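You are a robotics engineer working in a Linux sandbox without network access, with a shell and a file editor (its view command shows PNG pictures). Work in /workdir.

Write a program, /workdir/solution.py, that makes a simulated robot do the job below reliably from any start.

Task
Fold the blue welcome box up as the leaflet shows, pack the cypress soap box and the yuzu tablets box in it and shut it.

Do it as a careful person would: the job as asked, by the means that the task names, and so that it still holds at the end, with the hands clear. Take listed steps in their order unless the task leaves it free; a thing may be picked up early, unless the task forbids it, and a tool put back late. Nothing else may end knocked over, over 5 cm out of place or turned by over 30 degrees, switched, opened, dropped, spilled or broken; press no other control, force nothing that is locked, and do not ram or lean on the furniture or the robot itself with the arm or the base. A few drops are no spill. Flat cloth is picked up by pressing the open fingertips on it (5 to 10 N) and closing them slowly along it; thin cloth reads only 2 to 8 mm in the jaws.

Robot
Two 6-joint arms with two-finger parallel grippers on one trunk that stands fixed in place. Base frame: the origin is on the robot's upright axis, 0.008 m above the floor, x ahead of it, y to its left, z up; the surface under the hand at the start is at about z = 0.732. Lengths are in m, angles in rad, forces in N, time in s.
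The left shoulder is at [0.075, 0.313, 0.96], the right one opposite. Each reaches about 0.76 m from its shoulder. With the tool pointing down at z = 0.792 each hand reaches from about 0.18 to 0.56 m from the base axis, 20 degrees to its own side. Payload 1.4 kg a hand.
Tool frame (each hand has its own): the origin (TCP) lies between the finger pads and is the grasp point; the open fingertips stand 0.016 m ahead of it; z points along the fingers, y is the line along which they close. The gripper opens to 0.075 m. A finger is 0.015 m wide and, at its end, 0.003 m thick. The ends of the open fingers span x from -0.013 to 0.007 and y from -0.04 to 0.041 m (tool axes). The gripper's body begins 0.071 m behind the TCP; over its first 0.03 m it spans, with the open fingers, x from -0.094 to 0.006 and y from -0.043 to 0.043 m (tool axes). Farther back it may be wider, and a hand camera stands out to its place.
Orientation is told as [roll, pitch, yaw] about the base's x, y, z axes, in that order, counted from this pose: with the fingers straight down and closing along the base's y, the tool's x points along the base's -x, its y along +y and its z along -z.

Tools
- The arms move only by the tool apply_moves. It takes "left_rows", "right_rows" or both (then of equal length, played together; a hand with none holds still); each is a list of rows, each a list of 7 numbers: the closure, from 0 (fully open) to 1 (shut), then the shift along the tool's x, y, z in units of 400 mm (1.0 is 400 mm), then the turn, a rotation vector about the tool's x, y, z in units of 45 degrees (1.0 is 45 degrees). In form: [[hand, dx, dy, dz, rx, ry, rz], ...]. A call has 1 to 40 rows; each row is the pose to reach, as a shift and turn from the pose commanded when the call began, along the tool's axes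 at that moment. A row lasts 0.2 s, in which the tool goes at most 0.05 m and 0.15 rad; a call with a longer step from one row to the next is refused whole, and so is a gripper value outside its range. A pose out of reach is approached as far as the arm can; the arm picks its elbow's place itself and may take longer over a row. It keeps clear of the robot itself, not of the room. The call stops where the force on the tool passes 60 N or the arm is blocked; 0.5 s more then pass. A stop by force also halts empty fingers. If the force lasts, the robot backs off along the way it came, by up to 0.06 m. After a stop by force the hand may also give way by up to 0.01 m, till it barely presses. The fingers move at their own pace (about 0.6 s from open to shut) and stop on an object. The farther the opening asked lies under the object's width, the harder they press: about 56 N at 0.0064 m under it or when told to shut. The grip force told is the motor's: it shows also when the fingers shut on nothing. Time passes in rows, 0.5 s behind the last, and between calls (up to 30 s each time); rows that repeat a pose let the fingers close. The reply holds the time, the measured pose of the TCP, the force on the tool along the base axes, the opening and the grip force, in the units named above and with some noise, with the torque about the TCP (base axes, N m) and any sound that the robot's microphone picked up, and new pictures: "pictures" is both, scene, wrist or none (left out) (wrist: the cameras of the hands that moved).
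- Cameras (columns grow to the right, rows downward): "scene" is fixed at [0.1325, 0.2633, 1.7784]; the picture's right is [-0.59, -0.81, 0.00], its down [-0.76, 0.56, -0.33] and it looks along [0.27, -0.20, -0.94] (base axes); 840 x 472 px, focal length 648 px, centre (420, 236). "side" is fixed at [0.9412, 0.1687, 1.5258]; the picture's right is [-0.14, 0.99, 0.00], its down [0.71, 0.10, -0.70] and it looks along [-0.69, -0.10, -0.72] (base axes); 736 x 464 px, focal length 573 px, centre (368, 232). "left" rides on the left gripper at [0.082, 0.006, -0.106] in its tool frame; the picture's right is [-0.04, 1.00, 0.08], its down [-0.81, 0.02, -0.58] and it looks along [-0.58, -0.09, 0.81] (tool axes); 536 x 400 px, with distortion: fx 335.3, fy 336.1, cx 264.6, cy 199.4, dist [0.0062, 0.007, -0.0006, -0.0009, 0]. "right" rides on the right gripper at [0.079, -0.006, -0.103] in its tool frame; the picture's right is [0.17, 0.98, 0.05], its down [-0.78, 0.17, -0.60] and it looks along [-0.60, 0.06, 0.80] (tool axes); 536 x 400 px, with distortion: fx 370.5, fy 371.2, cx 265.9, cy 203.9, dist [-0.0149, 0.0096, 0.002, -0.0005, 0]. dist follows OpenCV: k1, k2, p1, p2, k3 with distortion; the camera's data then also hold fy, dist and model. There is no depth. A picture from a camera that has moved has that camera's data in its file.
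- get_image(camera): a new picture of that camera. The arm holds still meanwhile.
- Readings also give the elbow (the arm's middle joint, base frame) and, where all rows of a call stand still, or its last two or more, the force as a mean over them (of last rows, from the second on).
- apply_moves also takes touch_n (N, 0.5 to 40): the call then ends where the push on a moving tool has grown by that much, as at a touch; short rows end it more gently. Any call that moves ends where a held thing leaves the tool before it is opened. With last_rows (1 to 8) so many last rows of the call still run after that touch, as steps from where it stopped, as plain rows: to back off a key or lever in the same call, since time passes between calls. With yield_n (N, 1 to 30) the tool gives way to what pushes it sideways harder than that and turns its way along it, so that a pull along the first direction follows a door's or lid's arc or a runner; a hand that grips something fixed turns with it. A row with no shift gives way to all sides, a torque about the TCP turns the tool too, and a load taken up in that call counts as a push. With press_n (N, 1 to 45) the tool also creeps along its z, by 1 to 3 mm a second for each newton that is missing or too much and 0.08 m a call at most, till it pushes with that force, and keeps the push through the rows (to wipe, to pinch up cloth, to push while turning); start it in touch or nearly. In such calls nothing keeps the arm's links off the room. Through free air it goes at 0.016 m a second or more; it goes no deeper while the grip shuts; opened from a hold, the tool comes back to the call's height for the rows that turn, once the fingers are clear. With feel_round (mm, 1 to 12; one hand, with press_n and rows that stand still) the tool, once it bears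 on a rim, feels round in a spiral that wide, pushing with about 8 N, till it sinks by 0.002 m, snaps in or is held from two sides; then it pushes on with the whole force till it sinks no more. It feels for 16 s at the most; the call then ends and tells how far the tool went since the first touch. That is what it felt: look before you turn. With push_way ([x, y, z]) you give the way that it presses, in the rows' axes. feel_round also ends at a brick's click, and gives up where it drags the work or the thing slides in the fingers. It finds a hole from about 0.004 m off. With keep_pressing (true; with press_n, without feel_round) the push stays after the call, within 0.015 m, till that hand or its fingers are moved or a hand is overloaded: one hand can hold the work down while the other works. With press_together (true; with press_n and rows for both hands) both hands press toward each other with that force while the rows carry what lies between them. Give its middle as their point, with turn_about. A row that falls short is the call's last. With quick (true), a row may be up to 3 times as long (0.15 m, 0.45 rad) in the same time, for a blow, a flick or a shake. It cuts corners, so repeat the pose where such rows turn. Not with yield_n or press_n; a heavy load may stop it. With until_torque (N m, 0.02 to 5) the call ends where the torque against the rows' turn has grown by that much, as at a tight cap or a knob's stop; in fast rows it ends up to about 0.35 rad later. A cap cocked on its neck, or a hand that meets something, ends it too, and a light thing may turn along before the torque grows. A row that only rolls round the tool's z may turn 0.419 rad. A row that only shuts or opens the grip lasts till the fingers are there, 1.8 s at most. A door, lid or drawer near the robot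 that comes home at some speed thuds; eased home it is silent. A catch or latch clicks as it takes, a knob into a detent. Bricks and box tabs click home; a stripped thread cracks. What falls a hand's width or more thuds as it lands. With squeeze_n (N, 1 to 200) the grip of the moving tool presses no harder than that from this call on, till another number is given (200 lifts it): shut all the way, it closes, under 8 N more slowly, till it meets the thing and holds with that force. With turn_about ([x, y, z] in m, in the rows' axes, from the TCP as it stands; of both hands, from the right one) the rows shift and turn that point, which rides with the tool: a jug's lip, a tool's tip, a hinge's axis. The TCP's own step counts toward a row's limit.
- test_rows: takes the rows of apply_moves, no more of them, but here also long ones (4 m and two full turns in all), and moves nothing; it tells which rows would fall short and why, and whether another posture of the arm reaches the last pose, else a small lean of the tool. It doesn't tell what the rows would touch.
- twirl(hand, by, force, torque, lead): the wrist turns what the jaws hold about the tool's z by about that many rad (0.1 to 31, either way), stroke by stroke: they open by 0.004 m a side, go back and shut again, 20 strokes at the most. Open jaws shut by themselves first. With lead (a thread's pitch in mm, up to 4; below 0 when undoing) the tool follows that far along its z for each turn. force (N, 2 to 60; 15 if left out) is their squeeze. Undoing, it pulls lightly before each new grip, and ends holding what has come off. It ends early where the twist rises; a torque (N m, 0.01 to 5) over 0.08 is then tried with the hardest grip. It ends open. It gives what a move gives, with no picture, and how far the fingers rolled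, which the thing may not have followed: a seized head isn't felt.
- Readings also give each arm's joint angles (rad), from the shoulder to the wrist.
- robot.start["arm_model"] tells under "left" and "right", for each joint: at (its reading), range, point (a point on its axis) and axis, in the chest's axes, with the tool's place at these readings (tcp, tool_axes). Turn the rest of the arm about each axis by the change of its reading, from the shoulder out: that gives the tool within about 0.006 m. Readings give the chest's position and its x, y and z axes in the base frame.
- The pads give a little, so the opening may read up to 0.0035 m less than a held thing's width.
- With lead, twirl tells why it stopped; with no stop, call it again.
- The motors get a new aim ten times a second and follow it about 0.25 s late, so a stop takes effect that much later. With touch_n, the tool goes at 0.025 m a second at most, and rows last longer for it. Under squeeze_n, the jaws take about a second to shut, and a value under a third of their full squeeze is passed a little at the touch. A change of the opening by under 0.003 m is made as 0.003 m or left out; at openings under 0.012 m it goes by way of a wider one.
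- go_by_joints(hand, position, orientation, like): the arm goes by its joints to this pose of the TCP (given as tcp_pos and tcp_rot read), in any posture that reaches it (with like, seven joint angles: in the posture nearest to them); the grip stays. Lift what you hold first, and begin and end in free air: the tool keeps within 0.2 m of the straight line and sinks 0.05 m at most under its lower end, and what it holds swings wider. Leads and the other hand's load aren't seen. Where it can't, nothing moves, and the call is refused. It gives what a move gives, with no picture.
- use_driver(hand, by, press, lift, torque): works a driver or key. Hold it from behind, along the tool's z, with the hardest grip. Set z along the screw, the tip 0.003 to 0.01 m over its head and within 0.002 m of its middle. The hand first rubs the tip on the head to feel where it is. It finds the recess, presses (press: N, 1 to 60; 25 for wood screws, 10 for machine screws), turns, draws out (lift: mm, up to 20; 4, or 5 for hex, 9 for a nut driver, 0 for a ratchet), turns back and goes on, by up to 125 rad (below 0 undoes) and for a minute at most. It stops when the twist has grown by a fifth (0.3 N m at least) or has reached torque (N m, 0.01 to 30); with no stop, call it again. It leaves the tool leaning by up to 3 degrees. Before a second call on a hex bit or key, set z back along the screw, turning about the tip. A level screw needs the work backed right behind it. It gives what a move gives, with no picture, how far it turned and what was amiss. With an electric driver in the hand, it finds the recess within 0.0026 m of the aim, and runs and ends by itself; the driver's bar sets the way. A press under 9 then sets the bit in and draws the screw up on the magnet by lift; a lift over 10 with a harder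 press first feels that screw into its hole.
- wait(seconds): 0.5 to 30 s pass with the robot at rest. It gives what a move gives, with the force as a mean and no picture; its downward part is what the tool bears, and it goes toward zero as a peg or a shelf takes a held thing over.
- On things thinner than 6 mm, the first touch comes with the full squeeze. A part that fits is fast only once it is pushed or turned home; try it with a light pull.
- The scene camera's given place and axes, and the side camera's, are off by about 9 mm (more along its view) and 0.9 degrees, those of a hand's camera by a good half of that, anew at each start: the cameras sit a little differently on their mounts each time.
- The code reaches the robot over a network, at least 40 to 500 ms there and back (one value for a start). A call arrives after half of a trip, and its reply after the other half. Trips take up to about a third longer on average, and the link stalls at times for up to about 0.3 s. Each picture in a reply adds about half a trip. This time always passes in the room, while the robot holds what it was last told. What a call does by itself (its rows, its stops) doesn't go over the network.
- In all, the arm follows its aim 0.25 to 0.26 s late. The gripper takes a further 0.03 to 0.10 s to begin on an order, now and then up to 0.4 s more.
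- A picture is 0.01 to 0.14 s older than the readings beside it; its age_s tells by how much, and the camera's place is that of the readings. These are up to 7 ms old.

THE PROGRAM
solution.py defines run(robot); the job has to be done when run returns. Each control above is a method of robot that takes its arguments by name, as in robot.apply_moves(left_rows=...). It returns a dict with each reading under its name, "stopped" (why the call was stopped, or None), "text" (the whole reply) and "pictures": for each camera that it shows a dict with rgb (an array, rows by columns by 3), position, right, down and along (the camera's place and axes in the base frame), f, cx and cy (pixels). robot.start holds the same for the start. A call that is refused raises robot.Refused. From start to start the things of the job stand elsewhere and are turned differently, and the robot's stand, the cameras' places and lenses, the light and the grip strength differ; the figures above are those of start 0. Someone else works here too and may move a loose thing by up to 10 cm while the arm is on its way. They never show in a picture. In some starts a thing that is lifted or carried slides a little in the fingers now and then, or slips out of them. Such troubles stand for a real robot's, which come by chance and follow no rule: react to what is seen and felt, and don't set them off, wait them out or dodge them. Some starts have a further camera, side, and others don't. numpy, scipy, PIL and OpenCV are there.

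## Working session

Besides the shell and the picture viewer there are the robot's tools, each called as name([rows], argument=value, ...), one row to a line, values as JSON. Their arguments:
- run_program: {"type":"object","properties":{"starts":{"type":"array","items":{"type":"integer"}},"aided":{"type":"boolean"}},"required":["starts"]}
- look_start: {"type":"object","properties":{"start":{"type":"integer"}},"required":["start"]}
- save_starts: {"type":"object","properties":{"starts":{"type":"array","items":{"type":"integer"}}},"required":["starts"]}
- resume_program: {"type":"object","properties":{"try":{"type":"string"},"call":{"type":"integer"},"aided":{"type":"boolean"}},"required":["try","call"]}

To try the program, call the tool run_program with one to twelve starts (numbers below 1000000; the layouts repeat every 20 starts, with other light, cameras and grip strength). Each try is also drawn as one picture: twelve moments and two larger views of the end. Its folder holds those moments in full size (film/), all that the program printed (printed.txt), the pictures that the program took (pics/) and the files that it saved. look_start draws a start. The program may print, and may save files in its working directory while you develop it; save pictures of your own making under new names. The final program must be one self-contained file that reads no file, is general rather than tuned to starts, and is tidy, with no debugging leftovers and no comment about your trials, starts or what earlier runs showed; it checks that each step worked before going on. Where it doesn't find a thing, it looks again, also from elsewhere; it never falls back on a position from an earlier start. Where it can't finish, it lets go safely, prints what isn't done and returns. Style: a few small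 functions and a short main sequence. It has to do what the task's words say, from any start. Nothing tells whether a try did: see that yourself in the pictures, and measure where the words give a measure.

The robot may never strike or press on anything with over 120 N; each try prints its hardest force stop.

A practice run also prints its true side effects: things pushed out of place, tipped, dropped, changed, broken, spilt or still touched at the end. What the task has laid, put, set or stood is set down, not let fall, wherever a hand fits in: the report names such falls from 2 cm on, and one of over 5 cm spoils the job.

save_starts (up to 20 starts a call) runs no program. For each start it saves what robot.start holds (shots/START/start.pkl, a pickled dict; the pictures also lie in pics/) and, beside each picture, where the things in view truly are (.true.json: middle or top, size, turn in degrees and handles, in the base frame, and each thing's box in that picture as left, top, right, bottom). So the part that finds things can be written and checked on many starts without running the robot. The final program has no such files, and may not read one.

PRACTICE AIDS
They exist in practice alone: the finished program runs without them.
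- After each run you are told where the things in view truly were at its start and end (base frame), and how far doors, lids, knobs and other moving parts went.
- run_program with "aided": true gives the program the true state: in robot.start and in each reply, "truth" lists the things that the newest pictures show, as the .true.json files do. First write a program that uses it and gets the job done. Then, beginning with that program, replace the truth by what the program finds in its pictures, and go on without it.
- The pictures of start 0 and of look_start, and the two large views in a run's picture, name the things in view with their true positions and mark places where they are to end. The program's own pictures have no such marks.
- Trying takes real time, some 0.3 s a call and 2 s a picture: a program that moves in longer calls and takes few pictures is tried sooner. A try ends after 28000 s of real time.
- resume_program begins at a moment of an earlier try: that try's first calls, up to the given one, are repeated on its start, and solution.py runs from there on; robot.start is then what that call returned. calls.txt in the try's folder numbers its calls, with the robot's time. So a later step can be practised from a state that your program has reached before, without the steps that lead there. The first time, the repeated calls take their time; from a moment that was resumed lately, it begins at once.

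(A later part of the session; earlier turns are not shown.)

```bash
cd /workdir; cat src/a_geo.py src/b_box.py
```

```text
"""Folds the mailer box, packs the two small boxes in it and shuts it.

Lengths are in mm, angles in degrees, forces in N; poses are 4x4 matrices. The box frame lies on the table under the
middle of the box's floor, with x toward the lid. Moves are written for the left hand and mirrored for the right.
"""
import re
from collections import namedtuple
from contextlib import suppress
from itertools import product

import cv2
import numpy as np
from scipy.ndimage import uniform_filter1d
from scipy.spatial.transform import Rotation

inv, norm = np.linalg.inv, np.linalg.norm
HANDS = ('left', 'right')
SIDE = {'left': 1, 'right': -1}
OTHER = {'left': 'right', 'right': 'left'}
DOWN = np.diag([-1., 1., -1.])


def turn(axis, deg):
    x, y, z = axis
    k = np.array([[0, -z, y], [z, 0, -x], [-y, x, 0]], float)
    a = np.radians(deg)
    return np.eye(3) + np.sin(a) * k + (1 - np.cos(a)) * k @ k


def rx(deg):
    return turn((1, 0, 0), deg)


def ry(deg):
    return turn((0, 1, 0), deg)


def rz(deg):
    return turn((0, 0, 1), deg)


def from_vec(v):
    n = norm(v)
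    return turn(np.asarray(v) / n, n) if n > 1e-12 else np.eye(3)


def to_vec(r):
    return Rotation.from_matrix(r).as_rotvec(degrees=True)


def pose(r=np.eye(3), p=(0, 0, 0)):
    m = np.eye(4)
    m[:3, :3], m[:3, 3] = r, p
    return m


def nudge(v):
    """The pose for a shift v[:3] and a rotation vector v[3:]."""
    return pose(from_vec(v[3:6]), v[:3])


def about(point, axis, deg):
    r = turn(axis, deg)
    return pose(r, point - r @ point)


def carry(m, points):
    return np.asarray(points, float) @ m[:3, :3].T + m[:3, 3]


def between(a, b, s):
    return pose(a[:3, :3] @ from_vec(s * to_vec(a[:3, :3].T @ b[:3, :3])), a[:3, 3] * (1 - s) + b[:3, 3] * s)


def gap(a, b):
    """The distance and the angle between two poses."""
    return norm(a[:3, 3] - b[:3, 3]), norm(to_vec(a[:3, :3].T @ b[:3, :3]))


def read_pose(reply, hand):
    r = Rotation.from_euler('xyz', reply[hand + '_tcp_rot']).as_matrix()
    return pose(r @ DOWN, 1000 * np.array(reply[hand + '_tcp_pos']))


def camera_pose(pic):
    r = Rotation.from_matrix(np.stack([pic['right'], pic['down'], pic['along']], 1)).as_matrix()
    return pose(r, 1000 * np.array(pic['position']))


def project(pic, cam, points):
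    p = (np.asarray(points, float) - cam[:3, 3]) @ cam[:3, :3]
    z = np.maximum(p[..., 2], 1.)
    x, y = p[..., 0] / z, p[..., 1] / z
    k1, k2, p1, p2 = pic.get('dist', np.zeros(5))[:4]
    r = np.minimum(x * x + y * y, 2.)
    f, near = 1 + k1 * r + k2 * r * r, r < 2
    x, y = (x * f + near * (2 * p1 * x * y + p2 * (r + 2 * x * x)),
            y * f + near * (p1 * (r + 2 * y * y) + 2 * p2 * x * y))
    return np.stack([pic['f'] * x + pic['cx'] - .5, pic.get('fy', pic['f']) * y + pic['cy'] - .5], -1)


def sample(image, uv):
    uv = np.clip(uv, -1e4, 1e4).astype(np.float32)
    return cv2.remap(image, uv[..., 0], uv[..., 1], cv2.INTER_LINEAR)


def solve(residuals, sigma, tolerance, x):
    """Robust least squares with a prior of zero +- sigma: the parameters and their information matrix."""
    prior = np.diag(np.power(sigma, -2.))
    for _ in range(3):
        r = residuals(x)
        j = np.stack([(residuals(x + .01 * e) - r) / .01 for e in np.eye(len(x))], 1)
        weighted = j.T / (1 + (r / tolerance) ** 2)
        information = weighted @ j + prior
        x = x - np.linalg.solve(information, weighted @ r + prior @ x)
    return x, information


# ---------------------------------------------------------------- the box's shape

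CARD = 3.


def cut_blank():
    """name: (parent, a point on the crease, the crease's axis, outline) for each panel of the flat blank."""
    def both(half):
        return half + [(x, -y) for x, y in half[::-1]]

    tuck = [(209, 77.3), (238, 77.3), (246.5, 76), (254.5, 70.8), (259.6, 62.7), (260.9, 54)]
    ear = [(54.8, 90), (54.8, 134.7), (57.8, 137.7), (91.7, 137.7), (106, 113.2), (107.9, 90)]
    wing = [(111.2, 82.2), (117.6, 99.8), (128.1, 112.1), (140, 121.9), (155, 131.1), (185.9, 131.1), (202.4, 82.2)]
    panels = {'floor': (None, (0, 1, 0), both([(51.5, 93.2), (-51.5, 93.2)])),
              'front': ('floor', (0, 1, 0), both([(-51.5, 90), (-109.4, 90)])),
              'back': ('floor', (0, -1, 0), both([(51.5, 90), (109.5, 90)])),
              'lid': ('back', (0, -1, 0), both([(109.5, 82.2), (209, 82.2)])),
              'tuck': ('lid', (0, -1, 0), both(tuck))}
    for hand, s in SIDE.items():
        for name, parent, outline in (
                ('front ear', 'front', [(-x, y) for x, y in ear]), ('back ear', 'back', ear), ('wing', 'lid', wing),
                ('outer', 'floor', [(-52.8, 93.2), (-52.8, 151.4), (52.8, 151.4), (52.8, 93.2)]),
                ('top', hand + ' outer', [(-49, 151.4), (-49, 158.1), (49, 158.1), (49, 151.4)]),
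                ('inner', hand + ' top', [(-48.8, 158.1), (-46, 214.6), (46, 214.6), (48.8, 158.1)])):
            panels[f'{hand} {name}'] = (parent, (s, 0, 0), [(x, s * y) for x, y in outline])
    return {name: (parent, np.r_[outline[0], 0.], axis, np.c_[outline, np.zeros(len(outline))])
            for name, (parent, axis, outline) in panels.items()}


PANELS = cut_blank()


def card_surfaces():
    """The planes that bound the panels (plane, blue or not, panel) and points on their rims (point, tangent, panel)."""
    planes, rims = [], []
    for n, (name, (_, _, _, outline)) in enumerate(PANELS.items()):
        creases = [(p, axis) for other, (parent, p, axis, _) in PANELS.items() if name in (other, parent)]
        planes += [(0, 0, s, -CARD / 2, 1, n) for s in (1, -1)]
        for a, b in zip(outline, np.roll(outline, 1, 0)):
            along = (b - a) / norm(b - a)
            out = np.cross(along, (0, 0, 1))
            out *= np.sign(out @ (a - outline.mean(0)))
            planes.append((*out, -out @ a, any(norm(np.cross([a - p, b - p], axis)) < .1 for p, axis in creases), n))
            rims += [(*p[:2], s * CARD / 2, *along, n) for s in (1, -1)
                     for p in np.linspace(a, b, int(norm(b - a) / 5) + 2)[1:-1]]
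    planes, rims = np.array(planes), np.array(rims)
    return planes[:, :4], planes[:, 4] > 0, planes[:, 5].astype(int), rims[:, :3], rims[:, 3:6], rims[:, 6].astype(int)


PLANES, PLANE_BLUE, PLANE_PANEL, RIM, RIM_ALONG, RIM_PANEL = card_surfaces()


def panel_poses(folds):
    """Each panel's pose in the box frame at these angles of the creases."""
    poses = {None: pose(p=(0, 0, CARD / 2))}
    for name, (parent, point, axis, _) in PANELS.items():
        poses[name] = poses[parent] @ about(point, axis, folds[name]) if folds.get(name) else poses[parent]
    return {name: poses[name] for name in PANELS}


def outlines(place, folds):
    return [carry(place @ m, PANELS[name][3]) for name, m in panel_poses(folds).items()]


def rim_points(folds, which, ahead=0.):
    m = np.array(list(panel_poses(folds).values()))[RIM_PANEL[which]]
    return np.einsum('nij,nj->ni', m[:, :3, :3], RIM[which] + ahead * RIM_ALONG[which]) + m[:, :3, 3]


def meets_blue(folds, eye, rays):
    """Whether each ray first meets a blue face of the card, and not a brown cut edge or nothing."""
    planes = np.einsum('ni,nij->nj', PLANES, inv(list(panel_poses(folds).values()))[PLANE_PANEL])
    slope = (planes[:, :3] @ rays.T).astype(np.float32) + 1e-9
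    depth = -(planes @ np.r_[eye, 1]).astype(np.float32)[:, None] / slope
    nearest, blue = np.full(len(rays), np.inf), np.zeros(len(rays), bool)
    for n in range(len(PANELS)):
        own = PLANE_PANEL == n
        entries = np.where(slope[own] < 0, depth[own], 0)
        entry = entries.max(0)
        hit = entry < np.minimum(nearest, np.where(slope[own] > 0, depth[own], np.inf).min(0))
        nearest[hit], blue[hit] = entry[hit], PLANE_BLUE[own][entries[:, hit].argmax(0)]
    return blue
```

```bash
cd /workdir; cat src/g_fold.py
```

```text
# ---------------------------------------------------------------- folding the tray

CORNER = (6.5, 0, 0)  # the fingertip's edge on the camera's side
SLANT = dict(out=25, spot=CORNER)


def cos(deg):
    return np.cos(np.radians(deg))


def sin(deg):
    return np.sin(np.radians(deg))


def on(panel, folds, *point):
    """Where a point of a panel lies at these folds, and the panel's normal."""
    m = panel_poses(folds)[panel]
    return carry(m, point), m[:3, 2]


def attempt(rig, action, *args):
    """Carries an action out and leaves both hands parked; tells whether it ran to its end."""
    try:
        action(rig, *args)
        rig.park()
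        return True
    except Trouble:
        rig.retreat()
        return False


def loose_parts(rig):
    """How the walls and the unfolded ears may stand now; while the lid is low, the box may as well rest on that."""
    folds = rig.folds
    if folds['back'] < 45:
        return [[{'back': deg, 'floor': tipped * deg} for deg in range(0, 46, 3) for tipped in (0, 1)]]
    walls = [angles(name, 66, 102) for name in ('back', 'front') if folds[name] > 45 and folds['right outer'] < 20]
    return walls + [angles(name, -48, 0, 6) for name in folds if 'ear' in name and folds[name] < 10]


def crease(rig, name, good, least, action, *args):
    """Repeats an action till the fold stays at a good angle; it has to keep the least one."""
    for _ in range(3):
        if rig.folds[name] >= good:
            return
        if rig.folds['right outer'] < 20:
            square(rig)
        attempt(rig, action, *args)
        rig.look(*loose_parts(rig), angles(name, int(rig.folds[name]) - 9, 114))
    if rig.folds[name] < least:
        raise Trouble(f'the {name} flap stays at only {rig.folds[name]:.0f} degrees')


def slide(rig):
    """Slides the box with a fingertip of each hand, which pushes the harder the more it trails."""
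    def touch(hand, s, spot):
        x, y, z = carry(rig.own(hand, between(rig.place, goal, s)), (*spot, CARD))
        return at(x, y, z, out=np.interp(y, (60, 190), (22, 14)), back=np.interp(x, (0, 120), (-19, 0)), spot=CORNER)

    def above(s):
        return [[shifted(touch(hand, s, spots[hand]), *shift) for shift in ((0, 30, 80), (0, 0, 12))] for hand in HANDS]

    rig.frame, goal = HOME, pose(p=(rig.goal, 0, TABLE))
    flaps = [spot for spot, lid in (((-30, 190), 180), ((25, 180), 45), ((25, 110), 45), ((75, 118), 8), ((165, 112), 8),
                                    ((-75, 118), 8)) if rig.folds['back'] < lid]
    spots = {hand: min(flaps, key=lambda spot: max(norm(touch(hand, s, spot)[0][:2, 3] - (-30, 160)) for s in (0, 1)))
             for hand in HANDS}
    rig.go('left', *above(0))
    length, drag = np.dot(gap(rig.place, goal), (1, 2)), np.zeros((2, 2))
    end = 1.05 + 7 / length  # the fingertips creep on the card
    for s in (*np.linspace(0, end, 2 + int(length / 30)), end, end):
        ways = [touch(hand, s, spots[hand]) for hand in HANDS]
        rig.go('left', *(pushing(way, *push, -5) for way, push in zip(ways, drag)), step=8)
        drag = np.clip(drag + [.17 * rig.trail(hand)[:2] for hand in HANDS], -7, 7)
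    rig.go('left', *([way, *up[::-1]] for way, up in zip(ways, above(end))), step=15)


def square(rig):
    """Brings the box to where it is to be worked on."""
    for _ in range(3):
        if rig.in_place():
            return
        attempt(rig, slide)
        rig.look(*loose_parts(rig))
    if not rig.in_place(3):
        raise Trouble('the box does not slide into place')


def hold(rig, hand, way):
    """Presses the box on the table."""
    touch = pushing(way, 0, 0, 0)
    rig.go(hand, [shifted(touch, 0, 50, 110), shifted(touch, 0, 0, 11)])
    rig.go(hand, [touch, way], step=6)


def let_go(rig, hand):
    rig.go(hand, [shifted(rig.here(hand), *shift) for shift in ((0, 0, 0), (0, 0, 15), (0, 50, 110))], step=25)


def flap_hold(drag=0.):
    return at(0, 170, CARD, out=40, width=OPEN, spot=CORNER, push=(drag, 0, -30))


def pry(rig, hand, x, y):
    """Starts a crease: one finger pins the floor at x, y while the other grips the flap's cut edge and levers it up."""
    def way(tilt, z, span=OPEN, force=0.):
        way = at(x, y, z, back=np.sign(x) * tilt, spot=(0, -np.sign(x) * span / 2, 0), push=(0, 0, -force))
        return opened(way, OPEN if span == OPEN else 20)

    level = -np.degrees(CARD / OPEN)
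    rig.go(hand, [way(level, 110), way(level, 12)])
    rig.go(hand, [way(level, CARD), way(level, CARD, OPEN, 36)], step=4)
    rig.go(hand, way(level, CARD, 71, 36), hold=4, squeeze_n=22)
    rig.go(hand, [way(tilt, CARD, 71 - tilt ** 2 / 450, 36) for tilt in range(5, 36, 5)], hold=10)
    rig.go(hand, [way(20, CARD, 69, 30), way(20, CARD, OPEN, 30)], hold=2)
    rig.go(hand, [way(15, CARD), way(15, 40), way(0, 110)], step=15, squeeze_n=200)


def fold_back(rig, hand):
    """Swings the back wall over, with a finger under the lid's wing."""
    def way(deg, force=0.):
        reach, drop = np.interp(deg, (20, 90, 130, 170), (146, 145, 132, 130)), np.interp(deg, (90, 130), (15, 0))
        return at(51.5 + reach * cos(deg), 98, reach * sin(deg) - drop, out=50, push=(-force * sin(deg), 0, force * cos(deg)))

    hold(rig, OTHER[hand], flap_hold())
    rig.go(hand, [at(*p, out=50) for p in ((30, 210, 140), (170, 180, 110), (202, 165, 20), (202, 98, 20))])
    rig.go(hand, [way(deg, 1.5) for deg in range(22, 143, 8)], hold=25)
    rig.go(hand, [way(deg) for deg in range(142, 65, -10)] + [at(120, 210, 140, out=50), PARK])
    let_go(rig, OTHER[hand])


def fold_front(rig, hand):
    """Swings the front wall over, with a finger under its edge."""
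    def way(deg, force=0.):
        return at(-54 - 58 * cos(deg), -50, 58 * sin(deg) - np.interp(deg, (15, 45), (12, 9)), **SLANT,
                  back=np.interp(deg, (30, 90), (18, 0)), push=(force, 0, force * cos(deg) / 2))

    hold(rig, OTHER[hand], flap_hold())
    rig.go(hand, [shifted(way(15), *shift) for shift in ((0, 120, 120), (-6, 0, 50), (-6, 0, 0))])
    rig.go(hand, [way(deg, 3) for deg in range(15, 96, 8)], flap_hold(-3), step=5)
    rig.go(hand, [at(-32, -50, 48, **SLANT, push=(4, 0, 0)), wall_way(-1, 135, 3)], step=5)
    press_home(rig, hand, -1)


def wall_way(s, deg, force=0.):
    """A fingertip on the outside of the back wall (s = 1) or of the front wall."""
    return at(s * (51.5 + 46 * cos(deg) + 3 * sin(deg)), 25 if s > 0 else -50, 1.5 + 46 * sin(deg) - 1.5 * cos(deg), **SLANT,
              push=(-s * force * sin(deg), 0, force * cos(deg)))


def to_wall(s, y=25):
    behind, before = ((20, 215, 150), (150, 200, 120), (150, 130, 45), (150, y, 45)), ((-95, 0, 110), (-95, -50, 45))
    return [at(*p, **SLANT) for p in (behind if s > 0 else before)]


def press_home(rig, hand, s, deg=149):
    """Presses a wall that leans inward down to that angle till its crease has set, and takes both hands away."""
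    force = 4.
    for _ in range(6):
        rig.go(hand, wall_way(s, deg, force), flap_hold(4 * s), step=5, hold=3)
        force = np.clip(force + np.clip(rig.trail(hand) @ wall_way(s, deg, 1)[1][1:], -7, 7), 0, 34)
    back = [wall_way(s, deg) for deg in range(135, 110 if s > 0 else 70, -10)]
    rig.go(hand, [wall_way(s, 135, 3), *back, *to_wall(s)[::-1], PARK], flap_hold())
    let_go(rig, OTHER[hand])


def press_wall(rig, hand, s):
    hold(rig, OTHER[hand], flap_hold())
    rig.go(hand, to_wall(s))
    rig.go(hand, [wall_way(s, deg, 3) for deg in range(115 if s > 0 else 75, 136, 10)], flap_hold(3 * s))
    press_home(rig, hand, s)


def raise_walls(rig):
    crease(rig, 'back', 13, 9, pry, 'left', 36, 104)
    rig.goal = np.clip(rig.goal + 45, 330, HOME[0, 3])
    crease(rig, 'front', 13, 9, pry, 'right', -38, 45)
    crease(rig, 'back', 60, 50, fold_back, 'left')
    rig.goal = HOME[0, 3]
    crease(rig, 'front', 55, 55, fold_front, 'left')
    crease(rig, 'front', 82, 74, press_wall, 'left', -1)
    crease(rig, 'back', 82, 74, press_wall, 'left', 1)


def fold_ear(rig, hand, wall):
    """Swings an ear in from below, while the other hand's open jaws hold the floor and keep the walls upright."""
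    def way(deg, force=0., reach=36.):
        point, normal = on(f'left {wall} ear', {wall: rig.folds[wall], f'left {wall} ear': deg}, s * 68, 90 + reach, -3)
        return at(*point, yaw=80, out=22, back=np.interp(deg, (0, 150), (25, 30 if s > 0 else -15)),
                  push=force * normal if deg < 90 else (0, -force, 0))

    s, start = 1 if wall == 'back' else -1, min(-35, rig.folds[f'{hand} {wall} ear'] - 28)
    hold(rig, OTHER[hand], at(4, 42, CARD, out=35, back=13, width=54, spot=CORNER, push=(0, 0, -24)))
    rig.go(hand, [shifted(way(start), 0, 80, 100), shifted(way(start + 10, 0, 70), 0, 0, 20), way(start)])
    rig.go(hand, [way(deg, 2) for deg in (*range(-15, 136, 15), 152)], hold=20)
    rig.go(hand, [way(deg) for deg in (130, 110, 90, 70)] + [shifted(way(70), 0, 70, 60), PARK])
    let_go(rig, OTHER[hand])


def fold_ears(rig):
    for hand in HANDS:
        for wall in ('back', 'front'):
            crease(rig, f'{hand} {wall} ear', 75, 62, fold_ear, hand, wall)


def grip_front(rig, hand, grip=at(-53, 45, 25, out=30)):
    """Takes the front wall between the jaws, sets it upright and, if need be, the box straight."""
    wide = opened(shifted(grip, 1.5 - 45 * cos(rig.folds['front']), 0, 0), 30)
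    rig.go(hand, [shifted(wide, 0, 50, 90), wide])
    rig.go(hand, opened(wide, 0), hold=3, squeeze_n=30)
    rig.go(hand, grip)
    if not rig.in_place():
        rig.frame = rig.place = HOME
        rig.go(hand, grip, step=10)
    rig.go(hand, pushing(grip, 0, 0, -10))
    rig.folds['front'] = 90.
    rig.look(hands=[OTHER[hand]])


def free_front(rig, hand):
    wide = opened(shifted(rig.here(hand), -5, 0, 0), 20)
    rig.go(hand, rig.here(hand), hold=2)
    rig.go(hand, [wide] * 3 + [shifted(wide, 0, 20, 25), shifted(wide, -30, 140, 70), PARK], squeeze_n=200)


def lift_way(deg, force=0.):
    """A finger's flank under the edge of the side flap."""
    point, normal = on('left outer', {'left outer': deg}, -30, 214.6, -1.5)
    width = np.interp(deg, (35, 85), (0, 68))
    return at(*point, yaw=0, lean=18, out=min(45, 100 - deg), width=width, spot=(6.5, -5.5 - width / 2, -22),
              push=force * (normal + (deg < 55) * rx(90) @ normal))


def roll_way(deg, width=68.):
    """One fingertip on the inner wall as it turns over the upright outer wall, which stands between the jaws."""
    top = min(88, .85 * deg)
    point, normal = on('left inner', {'left outer': 90, 'left top': top, 'left inner': deg - top}, -30, 196, -2)
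    return at(*point, yaw=0, lean=18, out=np.interp(deg, (0, 60), (10, 0)), width=width, spot=(6.5, -width / 2, 0),
              push=2.5 * normal)


def astride(y, z, width, force=0.):
    """The jaws astride a side wall, with the outer finger at y."""
    return at(-28, y - width / 2, z, yaw=0, lean=18, width=width, spot=CORNER, push=(0, 0, -force))


def turn_side_over(rig, hand):
    """Gets a finger under a side flap, while the other hand lifts the box, and turns the flap up and over."""
    grip = rig.here(OTHER[hand])
    rig.go(hand, [shifted(lift_way(11), 0, 40, z) for z in (80, 0)], shifted(grip, 0, 0, 30))
    rig.go(hand, lift_way(11))
    rig.go(hand, [lift_way(15, 1), lift_way(25, 1)], [grip, pushing(grip, 0, 0, -14)])
    rig.go(hand, [lift_way(deg, 1) for deg in (35, 45, 55, 65, 75, 85, 90)])
    rig.go(hand, [roll_way(deg) for deg in range(15, 91, 15)])
    rig.go(hand, [roll_way(105), roll_way(120)])
    rig.go(hand, [roll_way(deg, width) for deg, width in np.linspace((120, 62), (135, 37), 5)])


def roll_side(rig, hand):
    """Rolls a side flap over the ears, pinches it and draws it down, so that its tab finds the slot."""
    grip_front(rig, OTHER[hand])
    if rig.folds['back'] < 85:
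        rig.go(hand, to_wall(1, 50) + [at(75, 50, 45, **SLANT)])
        rig.go(hand, to_wall(1, 50)[::-1] + [PARK])
        rig.look(angles('back', 72, 96), hands=[hand])
    if rig.folds[hand + ' top'] + rig.folds[hand + ' inner'] < 70:
        turn_side_over(rig, hand)
    else:
        rig.go(hand, [astride(101 + 58 * cos(rig.folds[hand + ' outer']), z, OPEN) for z in (130, 38)])
        rig.go(hand, [astride(105, 42, OPEN), astride(94, 50, OPEN), roll_way(122, 44), roll_way(135, 37)], step=6)
    rig.go(hand, [astride(96, 20, 31, 3), astride(96, 10, 31, 4)], hold=3)
    if rig.trail(hand)[2] < -10:
        raise Trouble('the inner wall does not go down')
    rig.go(hand, opened(astride(96, 11, 12), 0), hold=8, squeeze_n=50)
    if rig.arms[hand].width > 13:
        raise Trouble('the side wall does not close up')
    rig.go(hand, opened(astride(96, 5, 12, 25), 0), step=2, hold=8, squeeze_n=12)
    rig.go(hand, opened(astride(96, 5, 12), 0))
    rig.go(hand, [*[astride(105, 6, 30)] * 3, astride(105, 90, 30), at(-40, 200, 130, yaw=0), PARK], squeeze_n=200)
    free_front(rig, OTHER[hand])


def seat(rig, hand):
    """Presses a rolled side down, so that its tab clicks home."""
    top = at(-10, 89, 61, back=15)
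    above = [shifted(top, -20, 60, 50), shifted(top, 0, 0, 35), shifted(top, 0, 0, 9)]
    rig.go(hand, above)
    rig.go(hand, pushing(top, 0, 0, -18), step=6, hold=3)
    rig.go(hand, [top, *above[::-1]])


def roll_sides(rig):
    sprung = [(outer, *rest) for outer in range(0, 71, 5) for rest in ((0, 0), (35, 5), (55, 30), (55, 60))]
    for hand in ('right', 'left'):
        names = [f'{hand} {part}' for part in ('outer', 'top', 'inner')]
        rig.heard, seated = '', rig.folds[names[0]] > 82
        for _ in range(6):
            if not seated:
                action = seat if rig.folds[names[0]] > 82 else roll_side
                attempt(rig, action, hand)
                rig.look([dict(zip(names, state)) for state in [(90, 90, 90)] + sprung])
                seated = action == seat and rig.folds[names[0]] > 82 and 'click' in rig.heard
        if not seated:
            raise Trouble(f'the tab of the {hand} side has not clicked home')
```

```bash
cd /workdir; cat src/c_see.py src/d_arm.py
```

```text
# ---------------------------------------------------------------- seeing

CELL = 2.
MAP = np.stack(np.meshgrid(np.arange(-100, 900, CELL), np.arange(-700, 700, CELL), 0., indexing='ij'), -1)[:, :, 0]


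def cells(points):
    """Where points lie in MAP, as OpenCV's columns and rows."""
    return np.round((points - MAP[0, 0])[:, 1::-1] / CELL).astype(np.int32)


class View:
    """A picture and the pose of its camera."""

    def __init__(self, pic, camera):
        self.pic, self.camera = pic, camera
        rgb = pic['rgb'].astype(np.float32)
        soft = cv2.GaussianBlur(rgb, (0, 0), .7)
        self.tint = rgb[..., 2] - rgb[..., 0]
        cold = (soft[..., 2] - soft[..., 0]) / (soft.sum(2) + 30)
        self.blue = np.clip(cold / np.clip(.7 * np.median(np.r_[cold[cold > .04], .17]), .06, .12), -1, 1)

    def borders(self, camera, folds):
        """The rim points at which blue should end, their pixels and the outward normals there."""
        which = np.arange(len(RIM))
        points, ahead = rim_points(folds, which), rim_points(folds, which, 1.)
        rays = points - camera[:3, 3]
        aside = np.cross(rays, ahead - points)
        aside *= (.5 / self.pic['f'] * norm(rays, axis=1) / (norm(aside, axis=1) + 1e-9))[:, None]
        inner, outer = meets_blue(folds, camera[:3, 3], np.r_[rays - aside, rays + aside]).reshape(2, -1)
        uv, on, off = project(self.pic, camera, [points, ahead, points + aside * (1. * inner - outer)[:, None]])
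        normals = (on - uv)[:, ::-1] * (1, -1)
        normals *= (np.sign(((off - uv) * normals).sum(1)) / (norm(normals, axis=1) + 1e-9))[:, None]
        keep = (inner != outer) & (uv > 6).all(1) & (uv < np.subtract(self.blue.shape[::-1], 7)).all(1)
        return which[keep], uv[keep], normals[keep]

    def edges(self, camera, folds, reach):
        """Like borders, but with the pixels at which blue does end, looked for within reach."""
        which, uv, normals = self.borders(camera, folds)
        if not len(which):
            return which, uv, normals
        steps = np.arange(-reach - 2.5, reach + 2.6, .5)
        lines, along = uv[:, None] + steps[:, None] * normals[:, None], normals[:, None, ::-1] * (1, -1)
        tint, blue = (sum(sample(m, lines + k * along) for k in (-1, 0, 1)) / 3 for m in (self.tint, self.blue))
        drop = tint[:, 2:-6] - tint[:, 6:-2]
        ends = (blue[:, :-8] > .6) & (np.minimum(blue[:, 6:-2], blue[:, 8:]) < .2)
        i, k = np.arange(len(uv)), np.argmax((drop * ends)[:, 1:-1], 1) + 1
        a, b, c = drop[i, k - 1], drop[i, k], drop[i, k + 1]
        offset = steps[k + 4] + .25 * (a - c) / np.minimum(a - 2 * b + c, -1e-3)
        seen = uv + offset[:, None] * normals
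        across, aside = (np.abs(seen @ d.T - (uv * d).sum(1)) for d in (normals, along[:, 0]))
        rivals = (normals @ normals.T > .8) & (aside < 5) & (across < np.abs(offset)[:, None] - 1)
        found = ends[i, k] & (b >= np.maximum(a, c)) & (b > 8) & ~rivals.any(1)
        return which[found], seen[found], normals[found]

    def support(self, place, folds):
        """How well the picture bears out the box's borders."""
        _, uv, normals = self.borders(inv(place) @ self.camera, folds)
        if not len(uv):
            return 0.
        inner, *outer = np.maximum(sample(self.blue, np.array([uv + k * normals for k in (-1.8, .8, 1.6)])), 0)
        return np.sum(inner * (1 - 1.7 * np.minimum(*outer)) - .3)

    def from_above(self, image, height):
        """An image of this view, laid out on MAP at that height."""
        return sample(image, project(self.pic, self.camera, MAP + (0, 0, height)))


def fit_edges(views, model, sigma, reaches):
    """Fits x so that model(x), each view's camera in the box frame and the folds, explains the edges seen.

    Gives x, its information matrix and the number of rim points that agree."""
    x = np.zeros(len(sigma))
    for reach in reaches:
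        cameras, folds = model(x)
        found = [view.edges(camera, folds, reach) for view, camera in zip(views, cameras)]

        def misses(y):
            cameras, folds = model(y)
            return np.concatenate([((project(view.pic, camera, rim_points(folds, which)) - uv) * normals).sum(1)
                                   for view, camera, (which, uv, normals) in zip(views, cameras, found)])

        x, information = solve(misses, sigma, reach / 4, x)
    return x, information, np.sum(np.abs(misses(x)) < .8)


def search_box(view, place, folds, reach, turns):
    """The place near this one at which the box's silhouette covers the blue in the picture best, and how well."""
    half = int(300 / CELL)
    (column, row), = cells(place[None, :3, 3])
    size = 2 * (half + int(reach / CELL)) + 1
    blue = cv2.getRectSubPix(view.from_above(view.blue, place[2, 3]), (size, size), (float(column), float(row)))
    eye, found = view.camera[:3, 3] - place[:3, 3], []
    for deg in turns:
        turned, shape = pose(rz(deg) @ place[:3, :3]), np.zeros((2 * half + 1,) * 2, np.float32)
        for p in outlines(turned, folds):
            shadow = eye + (p - eye) * eye[2] / (eye[2] - p[:, 2:])
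            cv2.fillConvexPoly(shape, np.round(shadow[:, 1::-1] / CELL + half).astype(np.int32), 1)
        pattern = 2 * shape - cv2.dilate(shape, np.ones((17, 17)))
        _, score, _, at_cell = cv2.minMaxLoc(cv2.matchTemplate(blue, pattern, cv2.TM_CCORR))
        shift = CELL * (np.array(at_cell[::-1]) - int(reach / CELL))
        found.append((pose(p=place[:3, 3] + (*shift, 0)) @ turned, score / np.abs(pattern).sum()))
    return max(found, key=lambda f: f[1])


def aim_camera(view, place, spread):
    """The camera's pose, within spread of the given one, at which the flat blank covers the blue in the picture best."""
    inside = np.zeros(MAP.shape[:2], np.uint8)
    for p in outlines(place, {}):
        cv2.fillConvexPoly(inside, cells(p), 1)
    signs = (2. * inside - cv2.dilate(inside, np.ones((21, 21))))[::4, ::4]
    points, signs = MAP[::4, ::4][signs != 0] + (0, 0, place[2, 3] + CARD), signs[signs != 0]
    camera = view.camera
    for limit in (spread, spread / 2.5, spread / 6):
        tilts = np.linspace(-limit, limit, 9)
        camera = max((camera @ nudge((0, 0, 3 * z, a, b, c)) for a, b, c, z in product(tilts, tilts, *[tilts[1::3]] * 2)),
                     key=lambda m: sample(view.blue, project(view.pic, m, points[None]))[0] @ signs)
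    return camera


def fit_camera(view, place, spreads):
    """The camera's pose over the flat blank and its information matrix, or None; its aim may be off by these spreads."""
    def fit(camera):
        x, information, count = fit_edges([view], lambda y: ([camera @ nudge(y)], {}), [15] * 3 + [3] * 3, (14, 9, 5, 3, 2))
        return count, camera @ nudge(x), information

    count, camera, information = max((fit(inv(place) @ aim_camera(view, place, s)) for s in spreads), key=lambda f: f[0])
    return (camera, information) if count > max(60, .25 * len(view.borders(camera, {})[0])) else None


def fit_box(views, place, folds):
    """The box's place and folds from a close guess at them, and the number of rim points that agree."""
    def state(y):
        return place @ pose(rz(y[2]), (*y[:2], 0)), {name: deg + d for (name, deg), d in zip(folds.items(), y[3:])}

    def model(y):
        moved, bent = state(y)
        return [inv(moved) @ view.camera for view in views], bent

    x, _, count = fit_edges(views, model, [10, 10, 5] + [2] * len(folds), (8, 4, 2, 2))
    return *state(x), count


def track_box(views, place, folds, choices):
    """The box's place and folds now, from what they were; each of the choices lists what some folds may have become."""
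    def refine(place, folds):
        for _ in range(2):
            for choice in choices:
                folds = max(({**folds, **change} for change in choice),
                            key=lambda f: sum(view.support(place, f) for view in views))
            place, folds, count = fit_box(views, place, folds)
        return place, folds, count

    guesses = [place, search_box(views[0], place, folds, 130, range(-40, 41, 2))[0]]
    if np.less(gap(*guesses), (5, 2.5)).all():
        guesses.pop()
    return max((refine(guess, folds) for guess in guesses), key=lambda fit: fit[2])


# ---------------------------------------------------------------- the arms

TIP = 16.3
OPEN = 75.
MIRROR = np.diag([1., -1., 1., 1.])
JOINTS = [0, 1, 3, 4, 5, 6]
MASSES = np.array([.1, 1.47, .98, .47, .4, .65])  # kg, of the link behind each joint
SAG = np.array([0, .05, .05, .35, .1, 0])  # degrees per N m that the joints' readings miss
PLAY = np.array([0, 0, 0, .12, .1, 0])
STIFFNESS = np.array([80, 80, 80, 30, 15, 15])  # N m per rad
ERRORS = np.array([2] * 6 + [15] * 3 + [1] * 3 + [3, 3, 6] + [.5] * 3)  # of the joints, the base and the camera's mount
Row = namedtuple('Row', 'q tool tip effort')


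class Trouble(Exception):
    """A step has gone wrong."""


class Arm:
    """An arm's kinematics, its calibration and what it was last told."""

    def __init__(self, start, hand):
        model, chest = start['arm_model'][hand], np.array(start['chest position'])
        self.zero, self.range = (np.degrees(model[k])[JOINTS] for k in ('at', 'range'))
        self.points = 1000 * (np.array(model['point'])[JOINTS] + chest)
        self.axes = np.array([a / norm(a) for a in np.array(model['axis'])[JOINTS]])
        self.tool = pose(Rotation.from_matrix(np.array(model['tool_axes']).T).as_matrix(), 1000 * (model['tcp'] + chest))
        self.hand, self.offsets, self.base, self.mount = hand, np.zeros(6), np.eye(4), np.eye(4)
        self.read(start)
        self.settle(self.width)

    def read(self, reply):
        rounded = np.degrees(reply[self.hand + '_joint angles'])[JOINTS]
        self.q = self.inverse(read_pose(reply, self.hand), rounded)[0]
        self.width = 1000 * reply[self.hand + '_gripper_width']

    def settle(self, width):
        """Takes the measured pose as the commanded one, as the robot does after a stop."""
        self.told = Row(self.q, self.forward(self.q)[0], self.tip(), np.r_[width, 0, 0, 0])

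    def forward(self, q):
        """The tool's pose, and a point and the axis of each joint."""
        m, points, axes = np.eye(4), [], []
        for point, axis, deg in zip(self.points, self.axes, q - self.zero):
            m = m @ about(point, axis, deg)
            points.append(carry(m, point))
            axes.append(m[:3, :3] @ axis)
        return m @ self.tool, np.array(points), np.array(axes)

    def inverse(self, goal, q):
        """The joint angles near q for a pose of the tool, and by how much they miss it."""
        for _ in range(30):
            m, points, axes = self.forward(q)
            miss = np.r_[goal[:3, 3] - m[:3, 3], 3 * to_vec(goal[:3, :3] @ m[:3, :3].T)]
            if norm(miss) < .02:
                break
            j = np.vstack([np.radians(np.cross(axes, m[:3, 3] - points)).T, 3 * axes.T])
            step = np.linalg.solve(j.T @ j + 1e-3 * np.eye(6), j.T @ miss)
            q = np.clip(q + step * min(1, 25 / np.abs(step).max()), *self.range.T)
        return q, norm(miss)

    def bend(self, q):
        """How far the joints give under the arm's own weight, beyond their readings."""
        tool, p, axes = self.forward(q)
        middles = np.array([p[1], *(p[1:4] + p[2:5]) / 2, p[5], carry(tool, (-44, 0, -85))])
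        load = np.array([np.cross(MASSES[j:] @ (middles[j:] - p[j]), (0, 0, -.00981)) @ axes[j] for j in range(6)])
        return SAG * load + PLAY * np.tanh(load / .03)

    def tip(self):
        """The true pose of the point between the fingertips."""
        return self.base @ self.forward(self.q + self.offsets + self.bend(self.q))[0] @ pose(p=(0, 0, TIP))

    def bracket(self, pic):
        """The camera's pose on the tool, as its data give it."""
        return inv(self.forward(self.q)[0]) @ camera_pose(pic)

    def camera(self, pic):
        return self.tip() @ pose(p=(0, 0, -TIP)) @ self.bracket(pic) @ self.mount

    def command(self, tip, push, q):
        """The joint angles to ask for so that the tip is at that pose and pushes with that force, and the miss."""
        tip = inv(self.base) @ tip
        true, miss = self.inverse(tip @ pose(p=(0, 0, -TIP)), q + self.offsets)
        _, points, axes = self.forward(true)
        torques = np.cross(axes, tip[:3, 3] - points) @ (push @ self.base[:3, :3]) / 1000
        return true - self.offsets - self.bend(true - self.offsets) + torques * (np.degrees(1 / STIFFNESS) + SAG), miss

    def row(self, tip, effort, q):
        q, miss = self.command(tip, effort[1:], q)
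        if miss > 60:
            raise Trouble(f'a pose is out of the {self.hand} hand\'s reach')
        return Row(q, self.forward(q)[0], tip, effort)

    def encode(self, row):
        m = inv(self.told.tool) @ row.tool
        return np.r_[np.clip(1 - row.effort[0] / OPEN, 0, 1), m[:3, 3] / 400, to_vec(m[:3, :3]) / 45].tolist()

    def room(self, tip):
        """The margin that a pose of the tip leaves to the joints' limits and to the stand's beam."""
        q, miss = self.command(tip, np.zeros(3), np.array([0., 40, 80, 50, 90, 0]))
        parts = carry(self.forward(q)[0], [(-44, 0, -78), (90, 0, -118)])
        beam = np.hypot(parts[:, 0] - 145, np.maximum(parts[:, 2] - 880, 0)) - (79, 55)
        return min(*(q - self.range[:, 0]), *(self.range[:, 1] - q), *beam) - miss

    def calibrate(self, sightings, place):
        """Fits the joints' offsets, the base and the camera's mount to pictures of the flat blank."""
        def camera(x, q, bracket):
            return nudge(x[6:12]) @ inv(place) @ self.forward(q + x[:6])[0] @ bracket @ nudge(x[12:])

        def misses(x):
            slips = [(weight, inv(seen) @ camera(x, q, bracket)) for q, bracket, seen, weight in fits]
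            return np.concatenate([weight @ np.r_[m[:3, 3], to_vec(m[:3, :3])] for weight, m in slips])

        x, fits = np.zeros(18), []
        for q, bracket, pic in sightings:
            fit = fit_camera(View(pic, place @ camera(x, q, bracket)), place, (1, 4) if len(fits) > 3 else (1, 4, 12))
            if fit:
                spread = .64 * inv(fit[1]) + np.diag([.3] * 3 + [.08] * 3) ** 2
                fits.append((q, bracket, fit[0], np.linalg.cholesky(inv(spread)).T))
                x, _ = solve(misses, ERRORS, 3 if len(fits) > 4 else 100, x)
        if len(fits) < 6 or np.median(np.abs(misses(x))) > 2:
            return None
        return x[:6], place @ nudge(x[6:12]) @ inv(place), nudge(x[12:])
```

```bash
cd /workdir; cat src/e_rig.py src/f_items.py
```

```text
# ---------------------------------------------------------------- moving and looking

def at(x, y, z, yaw=-90., out=0., back=0., lean=0., width=0., spot=(0, 0, 0), push=(0, 0, 0)):
    """A waypoint: the pose that puts a spot near the tip (tool axes) at x, y, z, and the effort (opening and push).

    The hand leans toward its own side by out, toward the robot by back and toward its camera by lean."""
    tip = pose(ry(-back) @ rx(-out) @ rz(yaw) @ ry(-lean) @ DOWN, (x, y, z)) @ pose(p=np.negative(spot))
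    return tip, np.r_[width, push].astype(float)


def shifted(way, *shift):
    return pose(p=shift) @ way[0], way[1]


def pushing(way, *push):
    return way[0], np.r_[way[1][0], push]


def opened(way, width):
    return way[0], np.r_[width, way[1][1:]]


def mirrored(hand, m):
    return m if hand == 'left' else MIRROR @ m @ MIRROR


TABLE = 740.
HOME = pose(p=(380, 0, TABLE))  # where the box is folded
PARK = at(-105, 225, 175, yaw=-60, out=20, width=OPEN)
AWAY = at(-180, 530, 210, yaw=-30, width=OPEN)


class Rig:
    """The robot with its arms and cameras, and the box as it was last seen."""

    def __init__(self, robot):
        self.robot, self.arms = robot, {hand: Arm(robot.start, hand) for hand in HANDS}
        self.scene = camera_pose(robot.start['pictures']['scene'])
        self.frame, self.place, self.folds, self.heard = HOME, HOME, dict.fromkeys(PANELS, 0.), ''
        self.goal = HOME[0, 3]

    def in_place(self, slack=1):
        """Whether the box lies straight ahead, at the distance that is its goal for now."""
        off = self.place[0, 3] - self.goal, self.place[1, 3], gap(self.place, HOME)[1]
        return np.abs(np.divide(off, (12, 20, 4))).max() < slack

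    def own(self, hand, m):
        """A pose as it is written in that hand's waypoints."""
        return mirrored(hand, inv(self.frame) @ m)

    def here(self, hand):
        """The hand's last waypoint, without its push."""
        told = self.arms[hand].told
        return pushing((self.own(hand, told.tip), told.effort), 0, 0, 0)

    def trail(self, hand):
        """How far the hand has stayed short of its last waypoint."""
        return (self.here(hand)[0] - self.own(hand, self.arms[hand].tip()))[:3, 3]

    def room(self, hand, way):
        return self.arms[hand].room(self.frame @ mirrored(hand, way[0]))

    def plan(self, ways, step):
        """Rows, each for all hands that move, on straight lines through the waypoints."""
        rows = [{hand: self.arms[hand].told for hand in ways}]
        for i in range(max(map(len, ways.values()))):
            was, goals = rows[-1], {}
            for hand, way in ways.items():
                tip, (width, x, y, z) = way[min(i, len(way) - 1)]
                goals[hand] = self.frame @ mirrored(hand, tip), np.r_[width, self.frame[:3, :3] @ (x, SIDE[hand] * y, z)]
            count = 1 + int(max(max(*np.divide(gap(was[hand].tip, tip), (step, 7)), norm((effort - was[hand].effort)[1:]) / 6)
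                                for hand, (tip, effort) in goals.items()))
            for s in np.arange(1, count + 1) / count:
                rows.append({hand: self.arms[hand].row(between(was[hand].tip, tip, s),
                                                       was[hand].effort * (1 - s) + effort * s, rows[-1][hand].q)
                             for hand, (tip, effort) in goals.items()})
        return rows[1:]

    def bridge(self, rows):
        """The rows with more of them between those that lie too far apart for the robot."""
        out = [{hand: self.arms[hand].told for hand in rows[0]}]
        for row in rows:
            was = out[-1]
            count = 1 + int(max(max(np.divide(gap(was[hand].tool, r.tool), (45, 7.8))) for hand, r in row.items()))
            for s in np.arange(1, count + 1) / count:
                angles = {hand: was[hand].q * (1 - s) + r.q * s for hand, r in row.items()}
                out.append({hand: row[hand]._replace(q=q, tool=self.arms[hand].forward(q)[0]) for hand, q in angles.items()})
        return out[1:]

    def go(self, hand, way, other=None, step=35., hold=0, **options):
        """Moves a hand, and with it the other one, through waypoints and holds the last for so many rows."""
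        rows = self.plan({h: w if isinstance(w, list) else [w] for h, w in ((hand, way), (OTHER[hand], other)) if w}, step)
        rows += rows[-1:] * hold
        while rows:
            rows, options = self.play(self.bridge(rows), options), {}

    def play(self, rows, options):
        """Sends one call's worth of rows and gives those that remain."""
        told = {hand: arm.told for hand, arm in self.arms.items()}
        reply = self.robot.apply_moves(**{hand + '_rows': [self.arms[hand].encode(row[hand]) for row in rows[:40]]
                                          for hand in rows[0]}, **options)
        self.heard += ' '.join(re.findall(r'heard.*', reply['text']))
        for hand, arm in self.arms.items():
            arm.read(reply)
            arm.told = rows[:40][-1].get(hand, told[hand])
            if reply['stopped'] or f'{hand} hand out of reach' in reply['text']:
                arm.settle(arm.told.effort[0])
        if not reply['stopped']:
            return rows[40:]
        done = re.search(r'in row (\d+)', reply['text'])
        if not done or 'left the tool' not in reply['text']:
            raise Trouble(f"a move was stopped: {reply['stopped']}")
        return [{**told, **row} for row in rows[int(done.group(1)):] or rows[-1:]]

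    def park(self, way=PARK):
        self.frame = HOME
        self.go('left', way, way, hold=1, squeeze_n=200)

    def retreat(self):
        """Lowers a small box that is still held, lets go and lifts both hands off the work."""
        self.frame, ways = HOME, []
        for hand, arm in self.arms.items():
            if arm.width > arm.told.effort[0] + 35:
                self.go(hand, shifted(self.here(hand), 0, 0, 5 - self.here(hand)[0][2, 3]), step=10)
            slack = self.own(hand, arm.tip()), np.r_[min(OPEN, arm.width + 10), 0, 0, 0]
            ways.append([slack] * 4 + [shifted(slack, 0, 0, max(0, 130 - slack[0][2, 3]))])
        self.go('left', *ways, squeeze_n=200)
        self.park()

    def view(self, camera):
        pic = self.robot.get_image(camera=camera)['pictures'][camera]
        return View(pic, self.scene if camera == 'scene' else self.arms[camera].camera(pic))

    def look(self, *choices, hands=HANDS):
        """Sees where the box is and how it is folded, and makes its frame that of the next moves."""
        views = [self.view(camera) for camera in ('scene', *hands)]
        self.place, self.folds, count = track_box(views, self.place, self.folds, choices)
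        self.frame = self.place
        if count < 80:
            raise Trouble('the box is not to be seen')


def angles(name, low, high, step=3):
    return [{name: deg} for deg in range(low, high + 1, step)]


def find_blank(rig):
    """Finds the flat blank in the scene camera, and that camera's true pose over it."""
    for way in (AWAY, shifted(AWAY, 150, -100, 50), PARK):
        rig.park(way)
        view = rig.view('scene')
        place, score = search_box(view, pose(p=(340, 0, TABLE)), {}, 280, range(-70, 71, 2))
        fit = score > .55 and fit_camera(view, place, [1])
        if fit:
            rig.place, rig.scene = place, place @ fit[0]
            return
    raise Trouble('the flat box is not to be seen')


SURVEY = [(-90, 10, 0, 150), (-90, -20, 20, 90), (-60, 0, -15, 150), (-30, 25, 0, 90), (0, 0, 10, 150), (0, 45, -15, 150),
          (0, -20, -15, 90), (40, 25, 20, 90), (45, 55, -10, 150), (80, 55, 20, 100), (80, 20, 0, 150), (80, 25, 30, 150)]


def survey(rig, hand):
    """Pictures of the blank from a hand's camera at each of SURVEY's yaws, leans and heights."""
    arm, pic, sightings = rig.arms[hand], rig.view(hand).pic, []
    eye = pose(p=(0, 0, -TIP)) @ arm.bracket(pic)

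    def in_view(way):
        uv = project(pic, inv(rig.place) @ HOME @ mirrored(hand, way[0]) @ eye, RIM) / pic['rgb'].shape[1::-1]
        return np.all((uv > .04) & (uv < (.96, .75)), 1).sum()

    for yaw, out, back, z in SURVEY:
        ways = [at(x - HOME[0, 3], y, z, yaw, out, back, width=OPEN)
                for x in range(240, 450, 40) for y in range(-120, 330, 40) if np.hypot(x, y) < 450]
        way = next((w for w in sorted(ways, key=in_view, reverse=True) if rig.room(hand, w) > 8), None)
        if way:
            rig.go(hand, way, hold=2)
            pic = rig.view(hand).pic
            sightings.append((arm.q + arm.bend(arm.q), arm.bracket(pic), pic))
    rig.go(hand, [at(-60, 250, 190, yaw=20, width=OPEN), AWAY])
    return sightings


def calibrate(rig):
    """Finds the blank and measures both arms' errors against it."""
    for _ in range(3):
        find_blank(rig)
        fits = {hand: arm.calibrate(survey(rig, hand), rig.place) for hand, arm in rig.arms.items()}
        now = track_box([rig.view('scene')], rig.place, {}, [])[0]
        if all(fits.values()) and gap(now, rig.place)[0] < 2:
            break
    else:
        raise Trouble('the arms could not be measured against the box')
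    for hand, arm in rig.arms.items():
        arm.offsets, arm.base, arm.mount = fits[hand]
    tip = HOME @ at(-60, 0, 50)[0]
    read = [arm.row(mirrored(hand, tip), np.zeros(4), arm.q).tool[:2, 3] for hand, arm in rig.arms.items()]
    centred = pose(p=(*np.mean(read, 0) - tip[:2, 3], 0))
    rig.place, rig.scene = centred @ rig.place, centred @ rig.scene
    for arm in rig.arms.values():
        arm.base = centred @ arm.base
        arm.told = arm.told._replace(tip=arm.tip())


# ---------------------------------------------------------------- finding the small boxes

LENGTHS, WIDTHS, HEIGHT = range(68, 101, 4), range(44, 57, 4), 17.
Item = namedtuple('Item', 'score place size')


def surfaces(view):
    """A picture's colours on a log scale, how much each pixel looks like wood, and how much like a pale carton."""
    rgb = view.pic['rgb'].astype(np.float32)
    light = rgb.sum(2) + 30
    wood = np.clip((-view.tint / light - .06) / .04, 0, 1)
    pale = np.clip(5 * light / np.average(light, weights=wood + 1e-6) - 2, 0, 1) * (view.blue < .6)
    return np.log(rgb + 30), wood, pale.astype(np.float32)


def edge_maps(image):
    """How clearly an edge runs across the rows, and across the columns, at each cell of an image."""
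    down, right = (norm(cv2.Sobel(cv2.blur(image, size), cv2.CV_32F, *order), axis=2) / 8
                   for size, order in (((3, 1), (0, 1)), ((1, 3), (1, 0))))
    return [np.maximum(a - 2 * b - .01, 0) / (a + .02) for a, b in ((down, right), (right, down))]


def item_scores(view, maps, frame, grid):
    """For each point of a grid, how well a small box along the frame's x fits there, and its best length and width."""
    (colours, wood, pale), camera = maps, inv(frame) @ view.camera
    high, low = (project(view.pic, camera, grid + (0, 0, z)) for z in (HEIGHT, 0))
    inner, outer = (cv2.boxFilter(sample(wood, low), -1, size, normalize=False) for size in ((39, 59), (53, 73)))
    score, sizes = (outer - inner) / (53 * 73 - 39 * 59) * cv2.blur(sample(pale, high), (19, 31)), []
    edges, toward = [edge_maps(sample(colours, uv)) for uv in (high, low)], camera[:3, 3] - grid
    for axis, spans, side in ((0, LENGTHS, WIDTHS[0]), (1, WIDTHS, LENGTHS[0])):
        top, foot = (uniform_filter1d(m[axis], int(side / CELL) + 1, 1 - axis) for m in edges)
        ahead, behind = (top + .4 * foot * (s * toward[..., axis] > .15 * toward[..., 2]) for s in (1, -1))
        pairs = np.array([np.roll(ahead, -k, axis) * np.roll(behind, k, axis) for k in np.int32(np.divide(spans, 2 * CELL))])
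        score *= np.sqrt(np.abs(pairs.max(0)))
        sizes.append(np.take(spans, pairs.argmax(0)))
    return score, np.stack(sizes, -1)


def apart(items):
    """The items, the clearest first, without those that overlap a clearer one."""
    kept = []
    for item in sorted(items, key=lambda i: -i.score):
        if all(gap(item.place, other.place)[0] > 55 for other in kept):
            kept.append(item)
    return kept


def find_items(view, centre, reach):
    """What looks like a small box on the table within reach of a point."""
    steps, maps, found = np.arange(-reach - 70, reach + 70, CELL), surfaces(view), []
    grid = np.stack(np.meshgrid(steps, steps, 0., indexing='ij'), -1)[:, :, 0]
    for deg in range(0, 180, 4):
        frame = pose(rz(deg), (*centre[:2], TABLE))
        score, sizes = item_scores(view, maps, frame, grid)
        peaks = (score > .12) & (score == cv2.dilate(score, np.ones((25, 25)))) & (norm(grid, axis=2) < reach)
        found += [Item(s, frame @ pose(p=p), size) for s, p, size in zip(score[peaks], grid[peaks], sizes[peaks])]
    return apart(found)


def spot_items(rig, count):
    """That many small boxes outside of the big one, as the scene camera and the hands' cameras see them together."""
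    for way in (AWAY, at(-80, 380, 230, yaw=0, width=OPEN), at(-100, 260, 230, yaw=-30, width=OPEN)):
        rig.park(way)
        scene, seen = rig.view('scene'), []
        for hand in HANDS:
            seen += [item for view in (scene, rig.view(hand)) for item in find_items(view, (450, 280 * SIDE[hand]), 350)
                     if item.place[1, 3] * SIDE[hand] > 0 and gap(item.place, rig.place)[0] > 80]
        items = apart(item._replace(score=sum(i.score for i in seen if gap(i.place, item.place)[0] < 15)) for item in seen)
        if len(items) >= count and items[count - 1].score > .4:
            return items[:count]
    raise Trouble('a small box is not to be seen')
```

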